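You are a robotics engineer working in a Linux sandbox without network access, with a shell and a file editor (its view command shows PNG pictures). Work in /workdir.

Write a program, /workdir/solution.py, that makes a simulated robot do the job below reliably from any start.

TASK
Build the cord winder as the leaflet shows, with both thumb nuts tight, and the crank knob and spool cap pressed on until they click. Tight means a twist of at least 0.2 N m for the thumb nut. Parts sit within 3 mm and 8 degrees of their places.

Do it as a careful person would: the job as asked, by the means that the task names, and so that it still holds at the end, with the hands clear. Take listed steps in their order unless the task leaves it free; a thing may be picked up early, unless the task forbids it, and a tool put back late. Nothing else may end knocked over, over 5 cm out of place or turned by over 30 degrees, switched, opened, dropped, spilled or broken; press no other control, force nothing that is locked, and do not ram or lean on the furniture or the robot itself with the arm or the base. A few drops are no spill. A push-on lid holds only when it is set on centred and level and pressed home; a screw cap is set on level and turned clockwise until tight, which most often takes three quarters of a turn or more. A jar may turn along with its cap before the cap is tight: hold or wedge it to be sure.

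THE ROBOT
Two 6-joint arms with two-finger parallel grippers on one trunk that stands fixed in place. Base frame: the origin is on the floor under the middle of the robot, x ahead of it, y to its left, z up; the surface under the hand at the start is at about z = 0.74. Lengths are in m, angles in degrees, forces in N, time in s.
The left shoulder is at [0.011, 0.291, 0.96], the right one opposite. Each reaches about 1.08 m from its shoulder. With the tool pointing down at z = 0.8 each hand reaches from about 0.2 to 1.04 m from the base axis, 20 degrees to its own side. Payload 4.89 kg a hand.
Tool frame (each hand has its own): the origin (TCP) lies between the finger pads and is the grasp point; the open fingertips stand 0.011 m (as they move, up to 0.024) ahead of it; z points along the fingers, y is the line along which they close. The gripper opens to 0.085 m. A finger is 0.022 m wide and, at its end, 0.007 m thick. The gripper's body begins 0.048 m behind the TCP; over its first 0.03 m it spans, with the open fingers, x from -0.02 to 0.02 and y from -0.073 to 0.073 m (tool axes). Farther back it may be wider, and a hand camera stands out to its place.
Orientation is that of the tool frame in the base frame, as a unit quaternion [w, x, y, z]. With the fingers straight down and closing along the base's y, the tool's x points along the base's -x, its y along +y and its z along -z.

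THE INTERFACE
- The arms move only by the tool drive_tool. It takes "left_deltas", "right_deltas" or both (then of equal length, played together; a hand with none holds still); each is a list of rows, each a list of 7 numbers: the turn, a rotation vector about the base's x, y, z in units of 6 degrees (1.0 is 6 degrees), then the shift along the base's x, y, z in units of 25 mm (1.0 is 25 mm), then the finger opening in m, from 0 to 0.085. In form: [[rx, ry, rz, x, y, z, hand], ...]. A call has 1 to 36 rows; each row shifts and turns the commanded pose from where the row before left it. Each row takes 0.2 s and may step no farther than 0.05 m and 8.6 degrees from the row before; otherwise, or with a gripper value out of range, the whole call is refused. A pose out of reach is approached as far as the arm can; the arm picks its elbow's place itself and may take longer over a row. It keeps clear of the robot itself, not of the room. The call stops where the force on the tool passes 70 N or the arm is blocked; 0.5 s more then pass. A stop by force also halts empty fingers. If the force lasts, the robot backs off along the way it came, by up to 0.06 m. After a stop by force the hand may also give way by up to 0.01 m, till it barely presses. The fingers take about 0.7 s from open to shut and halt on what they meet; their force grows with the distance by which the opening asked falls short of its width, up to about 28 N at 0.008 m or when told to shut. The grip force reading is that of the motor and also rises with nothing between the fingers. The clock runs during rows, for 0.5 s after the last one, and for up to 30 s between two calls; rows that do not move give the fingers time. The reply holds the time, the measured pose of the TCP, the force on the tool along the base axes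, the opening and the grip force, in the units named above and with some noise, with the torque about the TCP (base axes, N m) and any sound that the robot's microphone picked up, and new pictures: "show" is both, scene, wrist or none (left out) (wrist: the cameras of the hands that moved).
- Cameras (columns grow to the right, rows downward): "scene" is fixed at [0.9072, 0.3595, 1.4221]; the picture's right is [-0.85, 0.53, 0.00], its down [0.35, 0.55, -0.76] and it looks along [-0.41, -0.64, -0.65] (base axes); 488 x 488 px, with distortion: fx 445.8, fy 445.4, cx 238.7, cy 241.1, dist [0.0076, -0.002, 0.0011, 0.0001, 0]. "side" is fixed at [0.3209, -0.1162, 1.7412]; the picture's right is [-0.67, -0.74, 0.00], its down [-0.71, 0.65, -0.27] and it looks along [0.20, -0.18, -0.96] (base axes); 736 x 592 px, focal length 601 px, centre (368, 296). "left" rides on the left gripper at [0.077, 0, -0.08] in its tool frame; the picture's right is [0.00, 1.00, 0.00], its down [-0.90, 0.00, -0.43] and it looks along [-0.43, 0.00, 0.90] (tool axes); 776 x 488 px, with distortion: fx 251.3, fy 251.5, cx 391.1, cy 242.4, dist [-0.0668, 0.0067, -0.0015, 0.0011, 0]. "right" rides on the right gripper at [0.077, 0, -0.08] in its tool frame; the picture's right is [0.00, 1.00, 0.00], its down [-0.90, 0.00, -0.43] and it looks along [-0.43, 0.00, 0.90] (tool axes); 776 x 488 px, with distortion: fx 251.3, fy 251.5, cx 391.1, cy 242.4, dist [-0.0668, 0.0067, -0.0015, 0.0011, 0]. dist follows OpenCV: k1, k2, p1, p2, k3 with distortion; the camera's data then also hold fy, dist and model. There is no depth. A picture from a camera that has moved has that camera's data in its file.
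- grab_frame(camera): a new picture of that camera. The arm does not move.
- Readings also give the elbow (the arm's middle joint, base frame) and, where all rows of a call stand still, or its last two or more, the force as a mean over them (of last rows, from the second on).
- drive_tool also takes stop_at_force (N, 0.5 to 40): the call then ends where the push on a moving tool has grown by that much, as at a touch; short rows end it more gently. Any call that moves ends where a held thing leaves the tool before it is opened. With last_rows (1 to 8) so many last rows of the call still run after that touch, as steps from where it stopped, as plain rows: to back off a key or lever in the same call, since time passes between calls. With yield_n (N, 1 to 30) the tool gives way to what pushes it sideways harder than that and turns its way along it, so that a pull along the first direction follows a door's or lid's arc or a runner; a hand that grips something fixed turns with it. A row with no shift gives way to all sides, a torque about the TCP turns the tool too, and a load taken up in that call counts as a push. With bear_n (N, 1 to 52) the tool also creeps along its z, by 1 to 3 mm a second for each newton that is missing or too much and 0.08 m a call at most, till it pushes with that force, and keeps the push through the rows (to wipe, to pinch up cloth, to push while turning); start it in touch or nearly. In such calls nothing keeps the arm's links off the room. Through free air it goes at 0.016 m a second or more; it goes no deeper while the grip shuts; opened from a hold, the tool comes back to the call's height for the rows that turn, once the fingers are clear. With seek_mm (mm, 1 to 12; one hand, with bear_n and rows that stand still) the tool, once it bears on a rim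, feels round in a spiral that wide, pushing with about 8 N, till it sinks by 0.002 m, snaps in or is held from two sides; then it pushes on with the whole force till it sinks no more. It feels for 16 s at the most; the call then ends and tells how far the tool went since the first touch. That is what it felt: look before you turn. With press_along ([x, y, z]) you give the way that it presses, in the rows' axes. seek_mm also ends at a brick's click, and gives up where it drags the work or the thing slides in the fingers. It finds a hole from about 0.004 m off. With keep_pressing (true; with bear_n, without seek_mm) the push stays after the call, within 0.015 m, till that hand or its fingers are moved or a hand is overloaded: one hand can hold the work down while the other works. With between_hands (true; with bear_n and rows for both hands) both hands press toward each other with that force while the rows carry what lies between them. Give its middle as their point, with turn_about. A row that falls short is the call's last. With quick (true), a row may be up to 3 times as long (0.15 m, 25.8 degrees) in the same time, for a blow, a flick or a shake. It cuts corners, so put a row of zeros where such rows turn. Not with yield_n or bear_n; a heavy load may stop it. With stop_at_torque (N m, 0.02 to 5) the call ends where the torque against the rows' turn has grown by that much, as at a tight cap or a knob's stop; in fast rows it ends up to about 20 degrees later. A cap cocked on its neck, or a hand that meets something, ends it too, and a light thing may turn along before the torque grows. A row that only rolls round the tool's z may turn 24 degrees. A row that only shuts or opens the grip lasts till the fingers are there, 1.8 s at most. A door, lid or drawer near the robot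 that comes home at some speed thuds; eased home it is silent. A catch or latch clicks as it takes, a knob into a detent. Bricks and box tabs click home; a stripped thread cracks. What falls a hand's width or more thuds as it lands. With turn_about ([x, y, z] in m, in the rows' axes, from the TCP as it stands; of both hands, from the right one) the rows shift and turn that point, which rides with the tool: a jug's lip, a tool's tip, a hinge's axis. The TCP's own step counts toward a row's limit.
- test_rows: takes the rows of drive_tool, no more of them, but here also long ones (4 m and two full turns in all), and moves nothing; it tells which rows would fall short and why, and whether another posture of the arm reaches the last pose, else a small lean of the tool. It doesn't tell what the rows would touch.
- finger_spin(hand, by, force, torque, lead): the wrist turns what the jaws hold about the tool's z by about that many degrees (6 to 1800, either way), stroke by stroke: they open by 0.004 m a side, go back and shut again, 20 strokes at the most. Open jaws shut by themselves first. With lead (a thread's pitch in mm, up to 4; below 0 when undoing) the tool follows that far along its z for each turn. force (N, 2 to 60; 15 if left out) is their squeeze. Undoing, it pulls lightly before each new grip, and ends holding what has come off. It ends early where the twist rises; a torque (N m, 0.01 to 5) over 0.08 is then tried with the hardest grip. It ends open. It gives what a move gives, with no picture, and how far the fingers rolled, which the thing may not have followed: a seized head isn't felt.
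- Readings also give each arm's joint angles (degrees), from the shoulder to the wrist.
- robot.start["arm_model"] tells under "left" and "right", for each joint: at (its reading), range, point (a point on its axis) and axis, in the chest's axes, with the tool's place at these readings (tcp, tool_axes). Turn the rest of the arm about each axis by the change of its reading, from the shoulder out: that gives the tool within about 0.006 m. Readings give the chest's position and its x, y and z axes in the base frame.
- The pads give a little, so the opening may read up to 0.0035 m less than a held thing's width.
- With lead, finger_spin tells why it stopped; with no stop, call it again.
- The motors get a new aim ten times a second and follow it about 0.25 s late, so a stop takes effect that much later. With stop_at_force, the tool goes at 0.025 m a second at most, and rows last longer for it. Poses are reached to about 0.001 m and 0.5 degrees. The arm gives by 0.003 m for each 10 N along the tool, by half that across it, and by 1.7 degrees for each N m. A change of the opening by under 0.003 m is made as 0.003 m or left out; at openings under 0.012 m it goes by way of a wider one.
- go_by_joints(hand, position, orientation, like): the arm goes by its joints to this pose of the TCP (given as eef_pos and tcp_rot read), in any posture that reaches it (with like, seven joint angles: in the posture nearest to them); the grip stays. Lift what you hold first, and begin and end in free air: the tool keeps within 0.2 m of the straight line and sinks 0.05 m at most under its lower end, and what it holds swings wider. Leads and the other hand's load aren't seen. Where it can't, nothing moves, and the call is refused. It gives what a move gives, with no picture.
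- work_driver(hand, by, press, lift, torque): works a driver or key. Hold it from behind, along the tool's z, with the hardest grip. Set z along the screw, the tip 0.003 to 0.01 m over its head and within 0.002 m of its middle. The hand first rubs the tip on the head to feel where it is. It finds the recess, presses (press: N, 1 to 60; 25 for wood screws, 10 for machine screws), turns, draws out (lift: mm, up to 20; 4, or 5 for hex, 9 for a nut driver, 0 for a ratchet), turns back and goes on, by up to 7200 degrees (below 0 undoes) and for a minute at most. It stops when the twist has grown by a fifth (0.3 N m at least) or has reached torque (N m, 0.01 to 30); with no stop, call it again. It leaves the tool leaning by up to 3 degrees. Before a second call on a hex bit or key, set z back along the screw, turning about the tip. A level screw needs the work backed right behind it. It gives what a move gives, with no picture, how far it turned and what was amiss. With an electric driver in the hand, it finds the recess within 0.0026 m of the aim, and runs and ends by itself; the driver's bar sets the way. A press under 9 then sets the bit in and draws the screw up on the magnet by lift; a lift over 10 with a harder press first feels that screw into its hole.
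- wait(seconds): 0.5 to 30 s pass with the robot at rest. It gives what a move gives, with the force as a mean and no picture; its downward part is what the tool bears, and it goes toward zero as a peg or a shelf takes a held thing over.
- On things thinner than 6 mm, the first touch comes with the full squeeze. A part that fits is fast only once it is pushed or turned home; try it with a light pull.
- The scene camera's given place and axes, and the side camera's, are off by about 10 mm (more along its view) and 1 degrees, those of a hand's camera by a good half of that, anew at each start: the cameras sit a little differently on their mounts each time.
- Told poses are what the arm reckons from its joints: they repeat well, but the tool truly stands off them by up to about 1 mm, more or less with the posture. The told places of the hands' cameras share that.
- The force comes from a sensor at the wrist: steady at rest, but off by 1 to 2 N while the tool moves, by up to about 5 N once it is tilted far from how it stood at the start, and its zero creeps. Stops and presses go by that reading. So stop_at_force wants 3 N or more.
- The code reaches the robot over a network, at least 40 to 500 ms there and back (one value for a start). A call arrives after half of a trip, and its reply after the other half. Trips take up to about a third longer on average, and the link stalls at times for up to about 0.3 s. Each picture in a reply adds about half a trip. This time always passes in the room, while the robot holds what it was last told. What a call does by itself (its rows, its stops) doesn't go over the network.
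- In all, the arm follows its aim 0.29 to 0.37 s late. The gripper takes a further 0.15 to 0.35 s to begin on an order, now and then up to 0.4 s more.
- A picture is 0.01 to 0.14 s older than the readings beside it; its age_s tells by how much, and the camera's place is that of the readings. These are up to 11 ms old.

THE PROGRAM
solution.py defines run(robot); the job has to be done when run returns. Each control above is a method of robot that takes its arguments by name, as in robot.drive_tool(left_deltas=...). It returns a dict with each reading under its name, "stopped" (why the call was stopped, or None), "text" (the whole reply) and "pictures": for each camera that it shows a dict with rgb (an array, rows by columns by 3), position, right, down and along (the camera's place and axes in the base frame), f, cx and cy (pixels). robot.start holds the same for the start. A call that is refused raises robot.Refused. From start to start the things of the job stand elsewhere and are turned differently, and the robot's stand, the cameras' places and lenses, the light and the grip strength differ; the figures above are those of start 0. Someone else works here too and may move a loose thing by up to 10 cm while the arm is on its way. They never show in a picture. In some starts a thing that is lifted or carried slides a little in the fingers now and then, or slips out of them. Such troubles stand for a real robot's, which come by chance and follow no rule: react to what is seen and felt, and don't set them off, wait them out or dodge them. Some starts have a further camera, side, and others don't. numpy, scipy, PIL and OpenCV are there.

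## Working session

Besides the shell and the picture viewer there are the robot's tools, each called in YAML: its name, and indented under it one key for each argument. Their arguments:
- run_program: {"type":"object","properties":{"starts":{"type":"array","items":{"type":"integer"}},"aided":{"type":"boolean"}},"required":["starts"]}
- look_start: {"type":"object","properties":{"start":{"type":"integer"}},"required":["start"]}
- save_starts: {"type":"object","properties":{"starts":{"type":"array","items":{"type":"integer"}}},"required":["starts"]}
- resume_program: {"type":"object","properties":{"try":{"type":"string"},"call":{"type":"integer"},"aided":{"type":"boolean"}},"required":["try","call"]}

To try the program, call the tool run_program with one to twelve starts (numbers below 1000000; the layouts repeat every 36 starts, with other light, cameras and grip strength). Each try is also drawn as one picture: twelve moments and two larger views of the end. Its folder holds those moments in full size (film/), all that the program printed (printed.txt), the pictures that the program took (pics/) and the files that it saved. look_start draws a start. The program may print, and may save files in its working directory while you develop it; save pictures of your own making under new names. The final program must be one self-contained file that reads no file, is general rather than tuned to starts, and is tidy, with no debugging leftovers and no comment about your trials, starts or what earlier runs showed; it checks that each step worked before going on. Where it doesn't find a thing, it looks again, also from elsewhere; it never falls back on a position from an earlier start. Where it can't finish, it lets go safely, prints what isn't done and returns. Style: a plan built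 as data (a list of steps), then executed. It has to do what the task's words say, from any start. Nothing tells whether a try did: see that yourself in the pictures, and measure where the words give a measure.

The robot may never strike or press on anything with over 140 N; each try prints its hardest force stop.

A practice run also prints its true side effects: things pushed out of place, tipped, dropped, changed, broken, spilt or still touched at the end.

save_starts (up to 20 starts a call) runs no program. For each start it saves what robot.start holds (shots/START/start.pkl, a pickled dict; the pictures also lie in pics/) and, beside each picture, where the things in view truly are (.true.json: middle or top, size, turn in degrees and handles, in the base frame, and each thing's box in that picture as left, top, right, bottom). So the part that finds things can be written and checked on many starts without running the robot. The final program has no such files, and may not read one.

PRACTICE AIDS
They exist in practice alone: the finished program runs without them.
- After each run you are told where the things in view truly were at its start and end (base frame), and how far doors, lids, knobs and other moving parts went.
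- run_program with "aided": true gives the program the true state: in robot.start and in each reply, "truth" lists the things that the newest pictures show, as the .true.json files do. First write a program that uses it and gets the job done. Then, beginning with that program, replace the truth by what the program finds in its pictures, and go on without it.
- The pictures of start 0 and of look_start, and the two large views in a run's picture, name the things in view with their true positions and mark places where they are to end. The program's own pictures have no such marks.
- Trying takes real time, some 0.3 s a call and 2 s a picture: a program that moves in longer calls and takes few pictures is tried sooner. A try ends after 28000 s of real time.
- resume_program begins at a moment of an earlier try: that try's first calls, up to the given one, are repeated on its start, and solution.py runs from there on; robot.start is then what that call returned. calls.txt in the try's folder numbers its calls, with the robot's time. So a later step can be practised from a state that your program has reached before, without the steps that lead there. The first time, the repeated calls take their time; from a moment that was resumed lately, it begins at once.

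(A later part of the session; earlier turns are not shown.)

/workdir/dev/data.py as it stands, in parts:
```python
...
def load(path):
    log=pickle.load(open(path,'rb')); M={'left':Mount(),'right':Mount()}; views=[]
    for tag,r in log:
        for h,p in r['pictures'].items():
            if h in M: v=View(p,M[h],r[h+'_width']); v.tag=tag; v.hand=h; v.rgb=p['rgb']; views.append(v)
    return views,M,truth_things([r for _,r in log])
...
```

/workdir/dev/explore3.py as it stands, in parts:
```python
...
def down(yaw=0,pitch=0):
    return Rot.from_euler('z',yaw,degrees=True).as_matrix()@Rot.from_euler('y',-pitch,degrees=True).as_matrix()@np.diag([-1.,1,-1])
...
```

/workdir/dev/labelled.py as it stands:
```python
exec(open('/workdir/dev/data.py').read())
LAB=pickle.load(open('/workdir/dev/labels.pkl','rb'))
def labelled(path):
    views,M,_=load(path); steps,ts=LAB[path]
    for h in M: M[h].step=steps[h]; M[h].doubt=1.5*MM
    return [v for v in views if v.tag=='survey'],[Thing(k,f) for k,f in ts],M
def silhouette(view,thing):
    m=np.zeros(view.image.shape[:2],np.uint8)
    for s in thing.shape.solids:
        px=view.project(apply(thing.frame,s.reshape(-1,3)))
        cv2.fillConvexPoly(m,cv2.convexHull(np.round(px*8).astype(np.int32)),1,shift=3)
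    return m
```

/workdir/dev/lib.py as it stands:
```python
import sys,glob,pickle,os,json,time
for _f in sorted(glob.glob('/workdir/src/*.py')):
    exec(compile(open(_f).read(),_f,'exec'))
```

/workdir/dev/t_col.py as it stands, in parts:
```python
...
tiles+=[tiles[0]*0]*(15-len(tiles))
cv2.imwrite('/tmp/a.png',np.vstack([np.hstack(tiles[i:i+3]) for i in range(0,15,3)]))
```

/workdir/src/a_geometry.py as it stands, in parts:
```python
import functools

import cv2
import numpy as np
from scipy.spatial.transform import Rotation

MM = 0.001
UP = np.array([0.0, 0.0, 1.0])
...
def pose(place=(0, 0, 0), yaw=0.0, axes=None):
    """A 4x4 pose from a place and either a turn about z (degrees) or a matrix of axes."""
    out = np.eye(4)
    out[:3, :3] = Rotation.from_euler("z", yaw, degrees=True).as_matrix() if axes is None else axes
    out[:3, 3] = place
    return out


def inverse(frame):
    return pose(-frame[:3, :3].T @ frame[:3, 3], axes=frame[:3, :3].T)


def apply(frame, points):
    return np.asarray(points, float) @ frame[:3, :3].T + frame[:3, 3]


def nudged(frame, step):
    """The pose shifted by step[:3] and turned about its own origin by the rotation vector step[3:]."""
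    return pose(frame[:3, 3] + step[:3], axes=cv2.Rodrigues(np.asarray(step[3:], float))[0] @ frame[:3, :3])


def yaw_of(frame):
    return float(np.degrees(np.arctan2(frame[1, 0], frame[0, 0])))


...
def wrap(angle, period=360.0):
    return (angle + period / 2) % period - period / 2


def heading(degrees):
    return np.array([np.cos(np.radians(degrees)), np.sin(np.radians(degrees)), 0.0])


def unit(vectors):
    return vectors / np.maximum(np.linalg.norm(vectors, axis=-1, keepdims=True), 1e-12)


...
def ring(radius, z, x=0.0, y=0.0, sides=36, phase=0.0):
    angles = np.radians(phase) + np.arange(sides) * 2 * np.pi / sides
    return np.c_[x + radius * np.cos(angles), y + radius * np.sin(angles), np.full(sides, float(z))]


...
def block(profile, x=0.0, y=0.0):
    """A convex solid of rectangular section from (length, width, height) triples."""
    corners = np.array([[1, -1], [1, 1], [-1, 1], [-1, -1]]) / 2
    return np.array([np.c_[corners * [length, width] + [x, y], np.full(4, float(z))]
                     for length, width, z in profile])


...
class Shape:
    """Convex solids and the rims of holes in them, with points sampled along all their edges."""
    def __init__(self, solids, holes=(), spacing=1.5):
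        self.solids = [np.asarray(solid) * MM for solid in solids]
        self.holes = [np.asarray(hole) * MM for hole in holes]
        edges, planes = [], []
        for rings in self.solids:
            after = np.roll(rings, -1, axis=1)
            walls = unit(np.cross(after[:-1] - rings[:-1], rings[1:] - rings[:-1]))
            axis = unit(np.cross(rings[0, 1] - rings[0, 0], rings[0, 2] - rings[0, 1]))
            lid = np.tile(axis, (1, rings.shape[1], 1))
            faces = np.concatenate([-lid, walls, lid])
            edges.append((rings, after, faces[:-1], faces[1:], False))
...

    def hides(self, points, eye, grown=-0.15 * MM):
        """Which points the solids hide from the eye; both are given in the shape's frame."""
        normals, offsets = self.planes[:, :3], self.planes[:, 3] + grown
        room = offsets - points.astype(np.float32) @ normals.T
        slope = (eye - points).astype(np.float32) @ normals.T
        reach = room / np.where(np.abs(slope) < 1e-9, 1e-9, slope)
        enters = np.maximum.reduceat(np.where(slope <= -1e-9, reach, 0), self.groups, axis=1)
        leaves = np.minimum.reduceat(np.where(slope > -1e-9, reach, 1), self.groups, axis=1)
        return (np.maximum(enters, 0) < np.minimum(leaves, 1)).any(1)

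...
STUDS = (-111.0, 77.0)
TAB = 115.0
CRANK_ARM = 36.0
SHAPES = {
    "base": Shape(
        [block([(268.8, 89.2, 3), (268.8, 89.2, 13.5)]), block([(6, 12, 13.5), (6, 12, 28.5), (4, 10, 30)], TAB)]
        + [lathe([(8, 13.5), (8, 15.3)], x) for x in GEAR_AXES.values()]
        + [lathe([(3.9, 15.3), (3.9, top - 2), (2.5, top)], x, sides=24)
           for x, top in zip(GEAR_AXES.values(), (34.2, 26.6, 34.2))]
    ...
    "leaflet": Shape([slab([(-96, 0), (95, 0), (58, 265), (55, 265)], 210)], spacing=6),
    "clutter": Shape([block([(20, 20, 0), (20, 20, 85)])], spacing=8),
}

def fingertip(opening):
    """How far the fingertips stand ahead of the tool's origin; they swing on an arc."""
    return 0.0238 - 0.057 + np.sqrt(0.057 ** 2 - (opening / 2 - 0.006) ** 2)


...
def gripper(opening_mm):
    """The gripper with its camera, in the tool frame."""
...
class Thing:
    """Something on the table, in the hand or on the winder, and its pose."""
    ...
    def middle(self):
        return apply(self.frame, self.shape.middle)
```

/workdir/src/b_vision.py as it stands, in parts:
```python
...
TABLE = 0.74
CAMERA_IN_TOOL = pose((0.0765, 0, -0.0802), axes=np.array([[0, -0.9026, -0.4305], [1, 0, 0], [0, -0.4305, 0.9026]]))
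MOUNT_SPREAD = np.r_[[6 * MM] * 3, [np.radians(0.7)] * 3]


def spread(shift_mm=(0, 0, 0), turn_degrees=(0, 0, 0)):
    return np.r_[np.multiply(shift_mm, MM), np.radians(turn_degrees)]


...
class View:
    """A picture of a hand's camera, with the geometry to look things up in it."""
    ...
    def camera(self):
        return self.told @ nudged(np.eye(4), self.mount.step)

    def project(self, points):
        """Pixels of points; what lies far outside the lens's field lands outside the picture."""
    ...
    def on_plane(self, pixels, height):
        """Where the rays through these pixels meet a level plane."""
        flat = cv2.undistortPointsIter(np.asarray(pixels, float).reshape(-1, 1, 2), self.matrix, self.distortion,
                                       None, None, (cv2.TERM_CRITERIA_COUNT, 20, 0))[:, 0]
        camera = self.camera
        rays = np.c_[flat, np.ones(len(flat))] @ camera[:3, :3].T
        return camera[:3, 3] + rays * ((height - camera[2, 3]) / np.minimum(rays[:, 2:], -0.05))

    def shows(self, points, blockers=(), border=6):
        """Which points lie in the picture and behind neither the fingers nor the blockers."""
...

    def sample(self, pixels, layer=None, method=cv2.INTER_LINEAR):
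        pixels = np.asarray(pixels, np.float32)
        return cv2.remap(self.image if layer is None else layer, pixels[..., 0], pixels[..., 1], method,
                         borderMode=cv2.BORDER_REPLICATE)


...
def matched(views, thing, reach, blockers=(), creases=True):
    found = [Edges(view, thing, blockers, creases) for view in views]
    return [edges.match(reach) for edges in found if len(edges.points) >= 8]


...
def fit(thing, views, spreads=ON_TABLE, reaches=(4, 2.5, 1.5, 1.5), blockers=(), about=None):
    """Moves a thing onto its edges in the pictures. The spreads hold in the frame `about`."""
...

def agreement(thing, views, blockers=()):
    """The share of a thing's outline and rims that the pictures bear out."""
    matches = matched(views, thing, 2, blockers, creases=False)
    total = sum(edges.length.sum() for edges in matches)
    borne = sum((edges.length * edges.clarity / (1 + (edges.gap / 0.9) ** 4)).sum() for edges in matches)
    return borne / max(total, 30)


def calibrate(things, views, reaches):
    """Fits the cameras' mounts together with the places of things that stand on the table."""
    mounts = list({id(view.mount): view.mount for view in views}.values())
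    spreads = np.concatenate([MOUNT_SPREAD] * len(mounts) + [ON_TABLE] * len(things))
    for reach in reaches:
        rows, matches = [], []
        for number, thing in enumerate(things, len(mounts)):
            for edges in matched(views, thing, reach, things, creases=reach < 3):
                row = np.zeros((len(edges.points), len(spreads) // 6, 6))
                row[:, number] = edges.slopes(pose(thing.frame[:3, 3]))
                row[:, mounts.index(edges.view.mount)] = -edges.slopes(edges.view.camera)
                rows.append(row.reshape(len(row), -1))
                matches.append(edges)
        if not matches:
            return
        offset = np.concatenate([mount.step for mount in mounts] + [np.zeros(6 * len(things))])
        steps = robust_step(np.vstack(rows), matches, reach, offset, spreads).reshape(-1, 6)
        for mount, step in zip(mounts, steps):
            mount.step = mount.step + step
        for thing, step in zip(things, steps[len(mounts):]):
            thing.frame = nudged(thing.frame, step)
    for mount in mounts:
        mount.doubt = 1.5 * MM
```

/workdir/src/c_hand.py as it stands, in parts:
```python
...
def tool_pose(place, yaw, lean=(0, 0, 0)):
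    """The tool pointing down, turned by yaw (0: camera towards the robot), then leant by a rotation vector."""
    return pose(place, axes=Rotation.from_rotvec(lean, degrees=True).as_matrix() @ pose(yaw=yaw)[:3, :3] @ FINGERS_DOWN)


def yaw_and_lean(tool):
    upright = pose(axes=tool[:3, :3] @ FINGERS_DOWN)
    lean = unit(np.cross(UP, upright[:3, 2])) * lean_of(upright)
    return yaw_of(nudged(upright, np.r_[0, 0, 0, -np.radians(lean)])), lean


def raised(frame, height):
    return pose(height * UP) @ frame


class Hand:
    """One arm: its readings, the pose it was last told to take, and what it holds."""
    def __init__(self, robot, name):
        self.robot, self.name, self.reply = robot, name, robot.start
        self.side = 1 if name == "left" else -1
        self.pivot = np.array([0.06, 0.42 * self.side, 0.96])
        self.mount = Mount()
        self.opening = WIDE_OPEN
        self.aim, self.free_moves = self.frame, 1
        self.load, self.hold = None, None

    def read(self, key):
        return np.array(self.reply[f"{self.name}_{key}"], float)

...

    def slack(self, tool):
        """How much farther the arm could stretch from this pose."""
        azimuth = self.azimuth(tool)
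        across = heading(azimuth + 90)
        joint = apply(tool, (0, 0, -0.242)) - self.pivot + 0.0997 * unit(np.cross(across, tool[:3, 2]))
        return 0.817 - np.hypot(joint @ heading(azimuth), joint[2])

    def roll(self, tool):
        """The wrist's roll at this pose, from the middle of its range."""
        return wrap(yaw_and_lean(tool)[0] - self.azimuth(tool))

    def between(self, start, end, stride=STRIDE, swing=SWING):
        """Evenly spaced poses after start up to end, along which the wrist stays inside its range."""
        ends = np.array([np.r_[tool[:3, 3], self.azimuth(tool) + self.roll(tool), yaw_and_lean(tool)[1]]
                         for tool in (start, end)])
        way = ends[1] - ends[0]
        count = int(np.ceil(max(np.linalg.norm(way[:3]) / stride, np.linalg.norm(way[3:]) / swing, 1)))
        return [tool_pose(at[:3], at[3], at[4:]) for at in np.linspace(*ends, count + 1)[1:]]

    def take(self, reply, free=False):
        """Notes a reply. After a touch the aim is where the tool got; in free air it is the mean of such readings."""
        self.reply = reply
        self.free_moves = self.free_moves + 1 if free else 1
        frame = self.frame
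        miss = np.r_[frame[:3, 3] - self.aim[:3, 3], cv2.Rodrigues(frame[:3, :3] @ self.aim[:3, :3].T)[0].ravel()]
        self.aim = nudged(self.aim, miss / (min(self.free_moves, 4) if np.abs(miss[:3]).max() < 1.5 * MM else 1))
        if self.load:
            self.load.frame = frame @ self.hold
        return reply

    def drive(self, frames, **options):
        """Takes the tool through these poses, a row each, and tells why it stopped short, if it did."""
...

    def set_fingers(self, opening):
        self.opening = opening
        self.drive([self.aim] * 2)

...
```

```bash
cd /workdir; python - <<'EOF'
s=open('src/b_vision.py').read()
s=s.replace('''    def sample(self, pixels, layer=None''','''    @functools.cached_property
    def tone(self):
        """Each pixel's brightness, red over green and green over blue, as logarithms and relative to the table."""
        tone = cv2.transform(np.log(self.image + 4), np.array([[1 / 3, 1 / 3, 1 / 3], [1, -1, 0], [0, 1, -1]]))
        some, table = tone[::6, ::6].reshape(-1, 3), np.array(WOOD)
        for window in (0.15, 0.1, 0.06):
            alike = (np.linalg.norm(some[:, 1:] - table[1:], axis=1) < window) & (some[:, 0] > table[0] - 0.6)
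            table = np.median(some[alike], axis=0) if alike.sum() > 50 else table
        return tone - table.astype(np.float32)

    def painted(self, paint):
        """How likely each pixel shows this paint, and not the table or some other one."""
        own, table = (cv2.transform(cv2.transform(self.tone, np.c_[np.eye(3), np.negative(middle)]) ** 2,
                                    np.power([scatter], -2.0)) for middle, scatter in (PAINTS[paint], PAINTS["wood"]))
        rival = 10 if paint == "wood" else np.minimum(table + 3, 10)
        return 1 / (1 + np.exp(np.minimum((own - rival) / 2, 30)))

    def clear(self, blockers=()):
        """A mask of the pixels in which neither the fingers nor the blockers hide the table."""
        height, width = self.image.shape[:2]
        pixels = np.stack(np.meshgrid(np.arange(3.5, width, 8), np.arange(3.5, height, 8)), axis=-1)
        shown = self.shows(self.on_plane(pixels, TABLE), blockers).reshape(pixels.shape[:2])
        return cv2.resize(shown.astype(np.float32), (width, height))

    def sample(self, pixels, layer=None''')
s=s.replace('''def spread(shift''','''WOOD = (4.85, 0.23, 0.35)
PAINTS = {
    "wood": ((0, 0, 0), (0.35, 0.035, 0.055)),
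    "green": ((-0.5, -0.45, -0.11), (0.35, 0.11, 0.07)),
    "white": ((0.2, -0.165, -0.27), (0.35, 0.05, 0.06)),
    "grey": ((-0.35, -0.13, -0.24), (0.27, 0.06, 0.08)),
    "black": ((-1.2, -0.07, -0.16), (0.3, 0.08, 0.15)),
    "yellow": ((-0.3, 0.06, 0.8), (0.45, 0.08, 0.3)),
    "orange": ((-0.7, 0.48, 0.55), (0.35, 0.1, 0.3)),
    "red": ((-0.8, 0.85, -0.02), (0.35, 0.18, 0.15)),
    "blue": ((-0.55, -0.57, -0.85), (0.4, 0.16, 0.14)),
}


def spread(shift''',1).replace("[np.radians(0.7)] * 3]\n\n\nWOOD","[np.radians(0.7)] * 3]\nWOOD")
open('src/b_vision.py','w').write(s)
EOF
git init -q . 2>/dev/null; printf 'runs/\nshots/\npics/\nstart0/\n*.pkl\n' > .gitignore
cat > src/c_finding.py <<'EOF'


# ---------------------------------------------------------------- finding things

CELL = 4 * MM
PAINT_OF = {"base": "green", "leaflet": "white", "bridge": "white", "large gear": "white", "idler gear": "yellow",
            "thumb nut": "yellow", "spindle gear": "orange", "crank": "black", "spool cap": "black",
            "crank knob": "red", "spool": "blue", "cord guide": "grey"}
COARSE_TURNS = {"base": range(0, 180, 5), "leaflet": range(-130, -49, 5), "bridge": range(0, 180, 4),
                "crank": range(0, 360, 15), "cord guide": range(0, 180, 30)}


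class Patch:
    """A grid of cells over a part of the table."""

    def __init__(self, middle, reach):
        self.counts = 4 * np.ceil(np.broadcast_to(reach, 2) / (2 * CELL)).astype(int)
        self.corner = np.asarray(middle[:2]) - self.counts * CELL / 2

    def place(self, cells):
        return self.corner + (np.asarray(cells) + 0.5) * CELL

    def paint_maps(self, views, paint, heights, blockers=()):
        """For each view and height: how well it sees each cell, and how likely the paint lies in that line of sight."""
        knots = self.place(np.moveaxis(np.indices(self.counts // 4), 0, -1) * 4 + 1.5)
        for view in views:
            layer, weights, paints = np.dstack([view.clear(blockers), view.painted(paint)]), [], []
            for height in heights:
                points = np.dstack([knots, np.full(knots.shape[:2], TABLE + height)])
                nearness = 0.1 / ((points - view.camera[:3, 3]) ** 2).sum(2)
                maps = cv2.resize(np.dstack([view.project(points), nearness]), tuple(self.counts[::-1]))
                sampled = view.sample(maps[..., :2], layer)
                weights.append(sampled[..., 0] * maps[..., 2])
                paints.append(sampled[..., 1])
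            yield np.float32(weights), np.float32(paints)


WORK_AREA = Patch((0.74, -0.22), (0.48, 0.68))


@functools.cache
def stencil(kind):
    """Level cuts through a thing: their heights, and weights that count its inside for it and its surround against."""
    shape = SHAPES[kind]
    half = int((np.linalg.norm(shape.corners[:, :2], axis=1).max() + 12 * MM) / CELL)
    cells = (np.moveaxis(np.indices((2 * half + 1,) * 2), 0, -1).reshape(-1, 2) - half) * CELL
    top = shape.corners[:, 2].max()
    heights = np.arange(5 * MM, top, max(8 * MM, top / 7))
    distance = np.array([shape.distance(np.c_[cells, np.full(len(cells), height)]) for height in heights])
    inside, around = distance < 0, (distance > 3 * MM) & (distance < 10 * MM)
    kept = inside.sum(1) > 0.1 * inside.sum(1).max()
    weights = inside[kept] / inside[kept].sum() - 0.7 * around[kept] / around[kept].sum()
    return heights[kept], np.float32(weights).reshape(-1, 2 * half + 1, 2 * half + 1)


def candidates(kind, views, patch, blockers=(), most=3):
    """The poses at which the pictures best show the paint of such a thing in its shape, with their scores."""
    heights, cuts = stencil(kind)
    seen, painted = 0.05, 0
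    for weights, paints in patch.paint_maps(views, PAINT_OF[kind], heights, blockers):
        seen, painted = seen + weights, painted + weights * paints
    turns, half = COARSE_TURNS.get(kind, [0]), cuts.shape[1] // 2
    scores = np.array([sum(cv2.filter2D(layer, -1, cv2.warpAffine(cut, turning, cut.shape), borderType=0)
                           for layer, cut in zip(painted / seen, cuts))
                       for turning in (cv2.getRotationMatrix2D((half, half), turn, 1) for turn in turns)])
    best, found = scores.max(0), []
    while len(found) < most and best.max() > 0.15:
        row, column = np.unravel_index(best.argmax(), best.shape)
        frame = pose((*patch.place((row, column)), TABLE), turns[scores[:, row, column].argmax()])
        found.append((Thing(kind, frame), float(best[row, column])))
        cv2.circle(best, (int(column), int(row)), max(half - 1, 6), 0, -1)
    return found


def nearest(views, thing, count=4):
    showing = [view for view in views if view.shows(apply(thing.frame, thing.shape.points[::25])).mean() > 0.4]
    return sorted(showing, key=lambda view: np.linalg.norm(view.camera[:3, 3] - thing.middle))[:count]
EOF
mv src/c_hand.py src/d_hand.py
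cat > dev/t_find.py <<'EOF'
exec(open('/workdir/dev/labelled.py').read())
np.set_printoptions(precision=2,suppress=True,linewidth=200)
for path in list(LAB)[:int(sys.argv[1])]:
    views,things,M=labelled(path); t0=time.time(); leaf=[]; print(path.split('/')[-2])
    for kind in ['leaflet']+[k for k in PAINT_OF if k!='leaflet']:
        out=[]
        for t,s in candidates(kind,views,WORK_AREA,leaf,most=1 if kind=='leaflet' else 4):
            vs=nearest(views,t); e0=min(np.linalg.norm(t.frame[:2,3]-o.frame[:2,3]) for o in things if o.kind==kind)
            fit(t,vs,reaches=(8,5,3,2) if kind=='leaflet' else (4,2.5,1.5),blockers=leaf); a=agreement(t,vs,leaf)
            o=min(things,key=lambda o:np.linalg.norm(t.middle[:2]-o.middle[:2])); e=np.linalg.norm(t.middle[:2]-o.middle[:2])
            out.append('%s %.2f*%.2f'%('OK(%.0f>%.0f,%.0f)'%(e0*1000,e*1000,wrap(yaw_of(t.frame)-yaw_of(o.frame),180) if kind in COARSE_TURNS else 0) if o.kind==kind and e<.03 else o.kind[:7] if e<.05 else str(t.middle[:2]),s,a))
            if kind=='leaflet': leaf=[t]
        print('  %-12s'%kind,' | '.join(out))
    print(time.time()-t0)
EOF
python dev/t_find.py 4
```

```text
005_start1
  leaflet      [ 1.14 -0.2 ] 0.35*0.15
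  base         OK(2>0,0) 0.76*0.82 | [ 0.8  -0.09] 0.31*0.21 | [ 0.82 -0.39] 0.31*0.29 | [ 1.03 -0.36] 0.19*0.20
  bridge       OK(1>0,-0) 0.80*0.68 | [ 0.99 -0.36] 0.69*0.42 | [ 0.98 -0.25] 0.57*0.42 | [ 1.04 -0.13] 0.47*0.15
  large gear   OK(5>0,0) 0.68*0.49 | [ 0.69 -0.23] 0.64*0.22 | [ 0.52 -0.22] 0.61*0.19 | bridge 0.59*0.15
  idler gear   OK(2>0,0) 0.79*0.69 | thumb n 0.60*0.19 | thumb n 0.59*0.18 | [0.81 0.29] 0.52*0.17
  thumb nut    OK(1>0,0) 0.73*0.79 | OK(2>0,0) 0.66*0.72 | [0.81 0.29] 0.54*0.32 | idler g 0.49*0.32
  spindle gear OK(1>0,0) 0.73*0.63 | [ 0.27 -0.48] 0.35*0.12 | [0.27 0.24] 0.31*0.24 | [ 0.29 -0.45] 0.31*0.14
  crank        [0.67 0.45] 0.70*0.23 | OK(2>0,0) 0.67*0.76 | spool c 0.50*0.50 | [ 0.29 -0.5 ] 0.48*0.23
  spool cap    OK(1>0,0) 0.84*0.97 | [0.66 0.45] 0.64*0.33 | [0.69 0.45] 0.64*0.30 | crank 0.64*0.74
  crank knob   OK(0>0,0) 0.77*0.92 | [0.86 0.37] 0.62*0.56 | [ 0.27 -0.47] 0.34*0.04 | [ 1.1  -0.64] 0.34*0.32
  spool        [0.73 0.3 ] 0.71*0.21 | OK(13>13,0) 0.55*0.16 | OK(16>18,0) 0.48*0.20 | OK(27>28,0) 0.27*0.22
  cord guide   OK(2>0,0) 0.69*0.62 | [0.82 0.45] 0.65*0.22 | [0.76 0.45] 0.61*0.12 | [0.79 0.45] 0.59*0.18
5.174858093261719
005_start14
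  leaflet      OK(2>2,-0) 0.34*0.47
  base         OK(2>0,0) 0.75*0.67 | [ 0.54 -0.31] 0.30*0.22 | [ 0.83 -0.32] 0.29*0.25
  bridge       OK(3>0,0) 0.75*0.73 | [0.93 0.36] 0.52*0.28 | [ 1.14 -0.14] 0.50*0.11 | [1.02 0.45] 0.45*0.20
  large gear   OK(0>0,0) 0.83*0.59 | [ 0.75 -0.49] 0.64*0.16 | [ 0.58 -0.52] 0.62*0.17 | [0.93 0.44] 0.59*0.20
  idler gear   OK(2>0,0) 0.82*0.63 | thumb n 0.60*0.16 | thumb n 0.59*0.15 | [0.76 0.25] 0.52*0.18
  thumb nut    OK(1>0,0) 0.74*0.70 | OK(2>0,0) 0.69*0.73 | [0.76 0.24] 0.56*0.37 | idler g 0.50*0.33
  spindle gear OK(1>0,0) 0.70*0.61 | [ 0.27 -0.43] 0.35*0.15 | [ 0.29 -0.4 ] 0.29*0.19 | [ 0.29 -0.37] 0.28*0.10
  crank        OK(2>0,-0) 0.73*0.68 | [ 0.3  -0.39] 0.55*0.33 | [ 0.3  -0.62] 0.51*0.12 | [ 0.3 -0.6] 0.50*0.13
  spool cap    OK(2>0,0) 0.80*0.86 | crank 0.71*0.64 | crank 0.66*0.37 | bridge 0.52*0.29
  crank knob   OK(2>0,0) 0.70*0.83 | [0.81 0.32] 0.63*0.49 | [ 0.28 -0.42] 0.31*0.27 | [ 1.04 -0.69] 0.28*0.27
  spool        [0.67 0.25] 0.78*0.18 | OK(12>15,0) 0.59*0.12 | OK(16>18,0) 0.56*0.16 | OK(25>28,0) 0.26*0.14
  cord guide   OK(1>0,0) 0.71*0.49 | [1.21 0.45] 0.56*0.20 | [0.77 0.45] 0.55*0.16 | [ 1.21 -0.08] 0.54*0.03
4.9914937019348145
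005_start2
  leaflet      [ 1.13 -0.25] 0.30*0.17
  base         OK(2>0,-0) 0.76*0.57 | [ 0.86 -0.23] 0.29*0.29 | [0.92 0.07] 0.27*0.28
  bridge       OK(3>0,0) 0.82*0.61 | [ 1.03 -0.27] 0.66*0.46 | [ 1.02 -0.39] 0.65*0.43 | [ 1.03 -0.15] 0.54*0.57
  large gear   OK(2>0,0) 0.85*0.57 | [ 0.54 -0.39] 0.66*0.17 | [ 0.67 -0.28] 0.64*0.16 | bridge 0.60*0.16
  idler gear   thumb n 0.57*0.15 | OK(6>0,0) 0.57*0.57 | thumb n 0.53*0.17 | [0.86 0.29] 0.47*0.15
  thumb nut    OK(0>0,0) 0.67*0.70 | OK(2>0,0) 0.55*0.71 | [0.86 0.3 ] 0.43*0.21 | idler g 0.37*0.36
  spindle gear OK(6>6,0) 0.72*0.35 | [0.27 0.25] 0.52*0.20 | [ 0.26 -0.51] 0.30*0.03 | [ 0.27 -0.4 ] 0.27*0.03
  crank        OK(1>0,-0) 0.77*0.69 | [0.72 0.45] 0.70*0.26 | [ 0.46 -0.9 ] 0.51*0.10 | spool c 0.48*0.34
  spool cap    OK(2>0,0) 0.77*0.91 | crank 0.69*0.29 | [0.74 0.45] 0.68*0.38 | crank 0.66*0.67
  crank knob   OK(2>0,0) 0.67*0.83 | [0.91 0.37] 0.60*0.52 | [ 0.27 -0.5 ] 0.31*0.11 | [0.27 0.25] 0.30*0.41
  spool        [0.78 0.3 ] 0.72*0.20 | OK(11>13,0) 0.55*0.17 | OK(21>19,0) 0.45*0.17 | OK(21>18,0) 0.35*0.17
  cord guide   OK(0>0,0) 0.72*0.54 | [0.82 0.46] 0.58*0.13 | [ 0.5  -0.89] 0.57*0.06 | [0.71 0.45] 0.57*0.27
5.159729957580566
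005_start21
  leaflet      [ 1.15 -0.24] 0.34*0.17
  base         OK(1>1,1) 0.83*0.58 | [ 0.79 -0.37] 0.30*0.32 | [ 0.79 -0.07] 0.30*0.26 | [ 1.02 -0.33] 0.19*0.19
  bridge       OK(2>0,0) 0.79*0.48 | [ 0.97 -0.31] 0.66*0.44 | [ 0.96 -0.2 ] 0.55*0.44 | [1.06 0.44] 0.52*0.19
  large gear   OK(3>0,0) 0.83*0.49 | [ 0.69 -0.18] 0.68*0.20 | [ 0.55 -0.09] 0.66*0.20 | bridge 0.59*0.15
  idler gear   OK(1>0,0) 0.67*0.57 | thumb n 0.64*0.21 | thumb n 0.58*0.22 | [0.81 0.35] 0.56*0.18
  thumb nut    OK(1>0,0) 0.71*0.67 | OK(2>0,0) 0.62*0.78 | [0.81 0.35] 0.58*0.32 | idler g 0.45*0.38
  spindle gear OK(2>0,0) 0.59*0.58 | [ 0.27 -0.45] 0.38*0.08 | [ 0.28 -0.42] 0.32*0.06 | [ 0.29 -0.38] 0.32*0.11
  crank        OK(2>0,0) 0.76*0.66 | [ 0.35 -0.42] 0.51*0.18 | spool c 0.51*0.34 | [ 1.2  -0.45] 0.49*0.08
  spool cap    OK(1>0,0) 0.87*0.90 | crank 0.70*0.75 | crank 0.68*0.41 | [ 0.35 -0.42] 0.53*0.17
  crank knob   OK(2>0,0) 0.68*0.78 | [0.86 0.42] 0.62*0.52 | [ 1.09 -0.6 ] 0.45*0.25 | [ 0.28 -0.43] 0.37*0.13
  spool        OK(15>18,0) 0.63*0.22 | [0.73 0.35] 0.63*0.21 | OK(14>12,0) 0.62*0.14 | OK(25>27,0) 0.20*0.13
  cord guide   OK(1>0,-1) 0.74*0.52 | [0.79 0.43] 0.60*0.24 | [ 1.21 -0.02] 0.60*0.08 | [ 0.46 -0.89] 0.58*0.08
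5.346930742263794
```

```bash
cd /workdir; python - <<'EOF'
s=open('src/c_finding.py').read()
old=s[s.index("    top = shape.corners[:, 2].max()\n    heights"):s.index("    weights = inside[kept]")]
new='''    levels = np.arange(1 * MM, 7 * MM if kind == "leaflet" else shape.corners[:, 2].max(), 2 * MM)
    distance = np.array([shape.distance(np.c_[cells, np.full(len(cells), level)]) for level in levels])
    heights, distance = levels[2::4], np.minimum.accumulate(distance[::-1])[::-1][2::4]
    inside, around = distance < 0, (distance > 3 * MM) & (distance < 10 * MM)
    if kind == "leaflet":
        inside, around = inside & (cells[:, 1] < -60 * MM), around & (cells[:, 1] < -60 * MM)
    kept = inside.sum(1) > 0.1 * inside.sum(1).max()
'''
s=s.replace(old,new)
open('src/c_finding.py','w').write(s)
s=open('src/a_geometry.py').read()
s=s.replace("import numpy as np\n","import numpy as np\nfrom scipy import ndimage\n")
s=s.replace("        self.solids = [np.asarray(solid) * MM for solid in solids]\n","        self.solids = [np.asarray(solid) * MM for solid in solids]\n")
s=s.replace('''    def hides(self, points, eye''','''    @functools.cached_property
    def skin(self):
        """Points about 3 mm apart on all faces."""
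        faces = []
        for rings in self.solids:
            lids = np.broadcast_to(rings.mean(1, keepdims=True), rings.shape)
            mesh = np.concatenate([lids[:1], rings, lids[-1:]])
            mesh = np.concatenate([mesh, mesh[:, :1]], axis=1)
            for band in (mesh[k:k + 2] for k in range(len(mesh) - 1)):
                splits = [np.ceil(np.linalg.norm(np.diff(band, axis=k), axis=2).max() / (3 * MM)) for k in (0, 1)]
                counts = np.multiply(splits, np.subtract(band.shape[:2], 1)) + 1
                faces.append(ndimage.zoom(band, (*counts / band.shape[:2], 1), order=1, mode="nearest").reshape(-1, 3))
        points = np.vstack(faces)
        return points[np.unique(np.round(points / (2 * MM)), axis=0, return_index=True)[1]]

    def hides(self, points, eye''')
s=s.replace('''    "clutter": Shape([block([(20, 20, 0), (20, 20, 85)])], spacing=8),\n''','')
open('src/a_geometry.py','w').write(s)
EOF
python dev/t_find.py 12 | grep -E "leaflet|spool  |spindle g" | cut -c1-120; python -c "
exec(open('dev/lib.py').read())
t=time.time()
print({k:len(s.skin) for k,s in SHAPES.items()},time.time()-t); t=time.time(); print(len(gripper(40).skin),time.time()-t)"
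```

```text
  leaflet      OK(3>3,-0) 0.83*0.54
  spindle gear OK(1>0,0) 0.73*0.63 | [0.27 0.24] 0.38*0.24 | [ 0.27 -0.48] 0.34*0.12 | [ 0.29 -0.45] 0.31*0.14
  spool        OK(1>0,0) 0.60*0.79 | [0.73 0.3 ] 0.27*0.21 | OK(29>28,0) 0.22*0.23 | OK(27>25,0) 0.21*0.15
  leaflet      OK(4>2,-0) 0.77*0.47
  spindle gear OK(1>0,0) 0.69*0.61 | [ 0.27 -0.43] 0.36*0.15 | [ 0.29 -0.39] 0.29*0.18 | [ 0.29 -0.36] 0.27*0.12
  spool        OK(1>0,0) 0.68*0.76 | [0.67 0.25] 0.28*0.18 | OK(28>29,0) 0.22*0.12 | OK(29>28,0) 0.19*0.16
  leaflet      OK(4>4,0) 0.79*0.51
  spindle gear OK(6>6,0) 0.72*0.35 | [0.27 0.25] 0.54*0.20 | [ 0.26 -0.51] 0.29*0.03 | [ 0.27 -0.4 ] 0.28*0.03
  spool        OK(1>0,0) 0.59*0.75 | [0.78 0.3 ] 0.28*0.19 | OK(29>28,0) 0.24*0.21 | OK(27>28,0) 0.22*0.15
  leaflet      OK(4>3,0) 0.75*0.53
  spindle gear OK(2>0,0) 0.59*0.58 | [ 0.27 -0.45] 0.38*0.08 | [ 0.3  -0.38] 0.32*0.10 | [ 0.28 -0.42] 0.32*0.06
  spool        OK(2>0,0) 0.78*0.79 | [0.73 0.35] 0.24*0.23 | OK(27>28,0) 0.21*0.21 | OK(29>28,0) 0.16*0.15
  leaflet      OK(4>3,0) 0.84*0.47
  spindle gear OK(1>0,0) 0.69*0.43 | [0.27 0.25] 0.55*0.30 | [ 0.27 -0.23] 0.37*0.03 | [ 0.27 -0.4 ] 0.36*0.03
  spool        OK(2>0,0) 0.75*0.70 | [0.77 0.3 ] 0.28*0.20 | OK(26>28,0) 0.22*0.11 | OK(27>29,0) 0.16*0.13
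  leaflet      OK(1>4,1) 0.84*0.49
  spindle gear OK(1>0,0) 0.72*0.42 | [0.27 0.26] 0.53*0.33 | [ 0.26 -0.37] 0.29*0.01 | [0.28 0.25] 0.27*0.28
  spool        OK(1>0,0) 0.74*0.85 | [0.78 0.35] 0.25*0.20 | OK(28>29,0) 0.22*0.17 | OK(29>29,0) 0.17*0.21
  leaflet      OK(5>2,0) 0.75*0.43
  spindle gear OK(1>0,0) 0.71*0.42 | [ 0.99 -0.74] 0.27*0.18 | [ 1.01 -0.72] 0.23*0.16 | [0.96 0.21] 0.16*0.25
  spool        OK(2>0,0) 0.71*0.74 | [0.62 0.34] 0.25*0.18 | OK(26>29,0) 0.24*0.11 | OK(30>29,0) 0.20*0.11
  leaflet      OK(1>6,-0) 0.85*0.47
  spindle gear OK(2>0,0) 0.72*0.54 | [0.27 0.24] 0.46*0.21 | [ 0.27 -0.49] 0.33*0.07 | [ 0.28 -0.45] 0.28*0.09
  spool        OK(3>0,0) 0.60*0.77 | [0.73 0.3 ] 0.26*0.20 | OK(26>28,0) 0.23*0.16 | OK(30>28,0) 0.20*0.21
  leaflet      OK(4>2,0) 0.87*0.51
  spindle gear OK(2>0,0) 0.73*0.41 | [0.27 0.22] 0.39*0.25 | [ 0.27 -0.53] 0.29*0.04 | [ 0.31 -0.52] 0.27*0.08
  spool        OK(2>0,0) 0.49*0.72 | OK(27>28,0) 0.25*0.17 | [0.73 0.24] 0.24*0.19 | OK(29>30,0) 0.21*0.16
  leaflet      OK(4>2,0) 0.77*0.42
  spindle gear OK(2>0,0) 0.70*0.56 | [ 1.01 -0.72] 0.23*0.18 | crank k 0.17*0.24 | [ 0.27 -0.84] 0.15*0.06
  spool        OK(1>0,0) 0.68*0.73 | [0.63 0.35] 0.25*0.14 | OK(27>29,0) 0.21*0.16 | OK(29>28,0) 0.19*0.15
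  leaflet      OK(3>3,0) 0.83*0.47
  spindle gear OK(2>0,0) 0.55*0.57 | [0.27 0.25] 0.39*0.25 | [ 0.27 -0.46] 0.28*0.09 | [ 0.28 -0.42] 0.25*0.05
  spool        OK(3>0,0) 0.74*0.76 | [0.73 0.35] 0.25*0.20 | OK(26>29,0) 0.22*0.14 | OK(31>28,0) 0.17*0.16
  leaflet      OK(1>1,-0) 0.82*0.42
  spindle gear OK(1>0,0) 0.76*0.49 | [ 0.9  -0.08] 0.24*0.21 | [ 0.94 -0.89] 0.22*0.15 | crank k 0.21*0.31
  spool        OK(2>0,0) 0.70*0.73 | OK(27>28,0) 0.25*0.16 | [0.57 0.2 ] 0.24*0.17 | OK(30>29,0) 0.24*0.15
{'base': 12815, 'large gear': 1554, 'idler gear': 778, 'spindle gear': 855, 'bridge': 3668, 'thumb nut': 471, 'crank': 799, 'crank knob': 386, 'spool': 1516, 'spool cap': 330, 'cord guide': 555, 'leaflet': 54748} 0.12770318984985352
20007 0.02907872200012207
```

```bash
cd /workdir; python - <<'EOF'
s=open('src/b_vision.py').read()
s=s.replace('''def agreement(thing, views, blockers=()):
    """The share of a thing's outline and rims that the pictures bear out."""
    matches = matched(views, thing, 2, blockers, creases=False)''','''def agreement(thing, views, blockers=(), creases=False):
    """The share of a thing's outline and rims, and of its creases if asked, that the pictures bear out."""
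    matches = matched(views, thing, 2, blockers, creases)''')
s=s.replace('''def calibrate(''','''def turn_to_fit(thing, views, turns, blockers=()):
    """Gives a thing that one of the turns about its own axis which the pictures bear out best."""
    trials = [Thing(thing.kind, thing.frame @ pose(yaw=turn)) for turn in turns]
    others = [other for other in blockers if other is not thing]
    thing.frame = max(trials, key=lambda trial: agreement(trial, views, others, creases=True)).frame


def calibrate(''')
open('src/b_vision.py','w').write(s)
s=open('src/c_finding.py').read()
s+='''

def overlaps(thing, other):
    return other.shape.distance(apply(inverse(other.frame) @ thing.frame, [(0, 0, 5 * MM)]))[0] < 3 * MM


def find(kind, views, patch, known):
    """The likeliest thing of this kind in the patch that is none of the known things, or None."""
    best, best_merit = None, 0.12
    for thing, score in candidates(kind, views, patch, [other for other in known if other.kind == "leaflet"], 5):
        if score < best_merit or any(overlaps(thing, other) for other in known):
            continue
        near = nearest(views, thing)
        fit(thing, near, reaches=(6, 4, 2.5, 1.5), blockers=known)
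        merit = score * agreement(thing, near, known)
        if merit > best_merit:
            best, best_merit = thing, merit
    if best and kind in ("base", "bridge"):
        turn_to_fit(best, nearest(views, best), (0, 180), known)
    return best


def clutter_map(views, known):
    """The cells of the work area in which no view shows bare table and no known thing stands."""
    bare = np.max([(weights[0] > 0.1) * paints[0] for weights, paints in WORK_AREA.paint_maps(views, "wood", [0])], 0)
    taken = np.zeros(bare.shape, bool)
    for thing in known:
        taken[WORK_AREA.cells(apply(thing.frame, thing.shape.skin))] = True
    return ndimage.binary_opening((bare < 0.6) & ~ndimage.binary_dilation(taken, iterations=4), np.ones((3, 3)))
'''
s=s.replace('''    def paint_maps(''','''    def cells(self, points, split=1):
        """The indices of the cells under these points, in a grid that is split times finer."""
        return tuple(np.clip((points[:, :2] - self.corner) * (split / CELL), 0, self.counts * split - 1).astype(int).T)

    def paint_maps(''')
open('src/c_finding.py','w').write(s)

s=open('src/d_hand.py').read()
old=s[s.index("    def slack(self"):s.index("    def roll(self")]
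new='''    def fold(self, tool):
        """How much farther the arm could stretch from this pose, and points along its wrist and forearm."""
        azimuth, wrist = self.azimuth(tool), apply(tool, (0, 0, -0.242))
        ahead, across = heading(azimuth), heading(azimuth + 90)
        joint = wrist + 0.0997 * unit(np.cross(across, tool[:3, 2]))
        reach = np.array([(joint - self.pivot) @ ahead, joint[2] - self.pivot[2]])
        span = np.linalg.norm(reach)
        rise = np.arctan2(*reach[::-1]) + np.arccos(np.clip((span ** 2 + 0.425 ** 2 - 0.392 ** 2) / (0.85 * span), -1, 1))
        elbow = self.pivot + 0.425 * (np.cos(rise) * ahead + np.sin(rise) * UP)
        forearm = np.linspace(self.pivot + reach[0] * ahead + reach[1] * UP, elbow, 7)
        return 0.817 - span, np.vstack([wrist, joint, (joint + forearm[0]) / 2, forearm])

'''
s=s.replace(old,new)
s=s.replace("        self.load, self.hold = None, None\n","        self.load, self.hold, self.grasp = None, None, None\n        self.clicked = False\n")
s=s.replace("        self.reply = reply\n","        self.reply = reply\n        self.clicked |= bool(re.search(\"heard:.*(snap|click)\", reply[\"text\"]))\n")
old=s[s.index("    def set_fingers("):]
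new='''    def settle(self, tool):
        """Goes to a pose near by, and once more if it came off it."""
        self.go(tool)
        if np.linalg.norm((self.frame - tool)[:3, 3]) > 0.8 * MM:
            self.go(tool)

    def feel_down(self, depth, force=4, stride=2 * MM):
        """Goes straight down until it meets something, and tells whether it did."""
        return bool(self.go(raised(self.aim, -depth), stride=stride, stop_at_force=force))

    def roll_by(self, *strokes, **options):
        """Rolls the upright tool briskly; each stroke is a turn and the opening kept during it."""
        rows = []
        for turn, opening in strokes:
            count = max(1, int(np.ceil(abs(turn) / 23)))
            rows += [[0, 0, float(turn) / count / 6, 0, 0, 0, opening]] * count
            self.aim, self.opening = nudged(self.aim, np.radians([0, 0, 0, 0, 0, turn])), opening
        reply = self.robot.drive_tool(**{f"{self.name}_deltas": rows}, **options)
        return self.take(reply, free=not reply["stopped"])["stopped"]

    def set_fingers(self, opening, **options):
        self.opening = min(opening, WIDE_OPEN)
        self.drive([self.aim] * 2, **options)

    def view(self):
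        return View(self.reply["pictures"][self.name], self.mount, float(self.read("width")))

    def look(self, *waypoints):
        """Goes by the waypoints, if any, and takes a picture once the arm is at rest."""
        if self.go(*waypoints, rest=2, show="wrist"):
            self.go(rest=2, show="wrist")
        return self.view()
'''
s=s.replace(old,new)
open('src/d_hand.py','w').write(s)
s=open('src/a_geometry.py').read()
s=s.replace("import functools\n","import functools\nimport re\nfrom typing import NamedTuple\n")
open('src/a_geometry.py','w').write(s)
EOF
cat > src/e_planning.py <<'EOF'


# ---------------------------------------------------------------- grasps and free space

CLUTTER_HEIGHT = 0.085
FINGER_ROOM, RELEASE_ROOM = 24 * MM, 10 * MM
ANY_TURN = range(0, 360, 10)


class Grip(NamedTuple):
    """Width between the pads and height of the fingertips (mm), and the tool's turns against the part."""
    width: float
    tips: float
    turns: tuple = ANY_TURN


GRIPS = {
    "large gear": [Grip(17.6, 11.8)],
    "spindle gear": [Grip(16, 11.8)],
    "idler gear": [Grip(43.2, 1.8, range(9, 360, 18))],
    "bridge": [Grip(31.7, 1.8, (0, 180))],
    "thumb nut": [Grip(25.4, 3)],
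    "crank": [Grip(23.8, 2, [turn + flip for turn in range(-30, 31, 10) for flip in (0, 180)])],
    "crank knob": [Grip(18.6, 7)],
    "spool": [Grip(45.8, 1.2)],
    "spool cap": [Grip(23.7, 3)],
    "cord guide": [Grip(23.9, 5, (0, 180)), Grip(18, 5, (90, 270))],
}


class Grasp(NamedTuple):
    """The tool's pose in a part's frame, the width between the pads, and how far the tool leans from the part's axis."""
    tool: np.ndarray
    width: float
    lean: float


def grasps(kind, leans):
    """The grasps of a part. A leaning tool tips about the line along which it closes, its low corner near the axis."""
    for grip in GRIPS[kind]:
        for lean in leans:
            tip = np.radians(abs(lean))
            tips = np.array([np.sign(lean) * 11 * (np.cos(2 * tip) - np.cos(tip)), 0, grip.tips + 11 * np.sin(tip)])
            tool = tool_pose(tips * MM, 0, (0, lean, 0)) @ pose(-fingertip(grip.width * MM) * UP)
            yield from (Grasp(pose(yaw=turn) @ tool, grip.width * MM, lean) for turn in grip.turns)


class Terrain:
    """The height of all that stands on the table; what is not known by name counts as high as a carton."""

    def __init__(self, things, clutter):
        known = np.full(WORK_AREA.counts * 2, TABLE, np.float32)
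        for thing in things:
            points = apply(thing.frame, thing.shape.skin)
            np.maximum.at(known, WORK_AREA.cells(points, 2), np.float32(points[:, 2]))
        self.heights = {False: known,
                        True: np.maximum(known, np.float32(TABLE + CLUTTER_HEIGHT * clutter.repeat(2, 0).repeat(2, 1)))}
        self.grown = functools.cache(self.grown)

    def grown(self, margin, wary):
        size = 2 * round(2 * margin / CELL) + 1
        form = cv2.MORPH_ELLIPSE if size < 30 else cv2.MORPH_RECT
        return cv2.dilate(self.heights[wary], cv2.getStructuringElement(form, (size, size)))

    def room(self, points, margin, wary=True):
        """How far each point lies above what stands within the margin of it."""
        return points[:, 2] - self.grown(margin, wary)[WORK_AREA.cells(points, 2)]

    def crowding(self, points, margins=(4 * MM, 10 * MM, 16 * MM, 24 * MM)):
        """Grows with the number of points that come near something."""
        return sum(np.log1p((self.room(points, margin) < 0).sum()) * weight
                   for margin, weight in zip(margins, (3, 1.5, 0.7, 0.3)))

    def hazard(self, hand, tool, opening, headroom=0.1):
        """A measure of the risk in bringing the tool straight down to this pose; infinite if it cannot be done."""
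        slack, arm = hand.fold(tool)
        roll = abs(hand.roll(tool))
        if roll > 164 or slack < 6 * MM or hand.fold(raised(tool, headroom))[0] < 2 * MM:
            return np.inf
        points = apply(tool, gripper(round(opening / MM)).skin)
        if self.room(points, 2 * MM, False).min() < 0 or self.room(arm, 50 * MM, False).min() < 55 * MM:
            return np.inf
        return (self.crowding(points) + 5 * (self.room(arm, 60 * MM).min() < 70 * MM)
                + max(0, 25 - slack / MM) / 6 + (roll / 150) ** 2)

    def route(self, hand, goal):
        """The waypoints of the lowest safe way to the goal: up, across and down."""
        body = gripper(round(hand.opening / MM)).skin[::3]
        if hand.load:
            body = np.vstack([body, apply(hand.hold, hand.load.shape.skin)])
        clearance = 15 * MM if hand.load else 40 * MM
        start, routes = hand.aim, []
        far = np.linalg.norm((goal - start)[:2, 3]) > 0.15
        for inward in (0, 0.1, 0.2) if far else (0,):
            steps = [start] + hand.between(start, goal, 20 * MM)
            via = pose((-inward, 0, 0)) @ steps[len(steps) // 2]
            steps = [start] + hand.between(start, via, 20 * MM) + hand.between(via, goal, 20 * MM)
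            height = clearance + max(tool[2, 3] - min(self.room(apply(tool, body), 20 * MM).min(),
                                                      self.room(hand.fold(tool)[1], 60 * MM).min() - 55 * MM)
                                     for tool in steps)
            routes.append((height + 0.3 * inward, height, via))
        _, height, via = min(routes, key=lambda route: route[0])
        up, over = (raised(tool, max(0, height - tool[2, 3])) for tool in (start, goal))
        return [up, raised(via, (up[2, 3] + over[2, 3]) / 2 - via[2, 3]), over, goal]
EOF
cat > src/f_bench.py <<'EOF'


# ---------------------------------------------------------------- knowing, fetching and setting down

LOOKOUTS = {
    "left": [(0.52, 0.06, -35, 0), (0.78, 0.08, 0, 8), (0.74, 0.22, 45, 0)],
    "right": [(0.52, -0.58, 0, 0), (0.72, -0.68, -45, 0), (0.86, -0.52, 0, 8), (0.84, -0.22, 0, 8),
              (0.70, -0.12, 60, 0), (0.52, -0.24, 0, 0), (0.69, -0.36, 0, 0)],
}
LOOKOUT_HEIGHT = 1.05
STOCK = ["leaflet", "base", "bridge", "large gear", "idler gear", "spool", "spindle gear", "crank", "spool cap",
         "crank knob", "cord guide", "thumb nut", "thumb nut"]
FINE_TURNS = {"large gear": np.arange(0, 180, 2.0), "idler gear": np.arange(0, 18, 2.0), "bridge": (0, 180),
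              "spindle gear": np.arange(0, 60, 3.0), "spool": np.arange(0, 60, 4.0), "cord guide": range(0, 180, 10)}
LEANS = (0, 10, -10, 20, -20, 30, -30, 38, 45, 52)
CONVINCING = 0.4


class Setback(Exception):
    """Something went wrong that another attempt may mend."""


class Bench:
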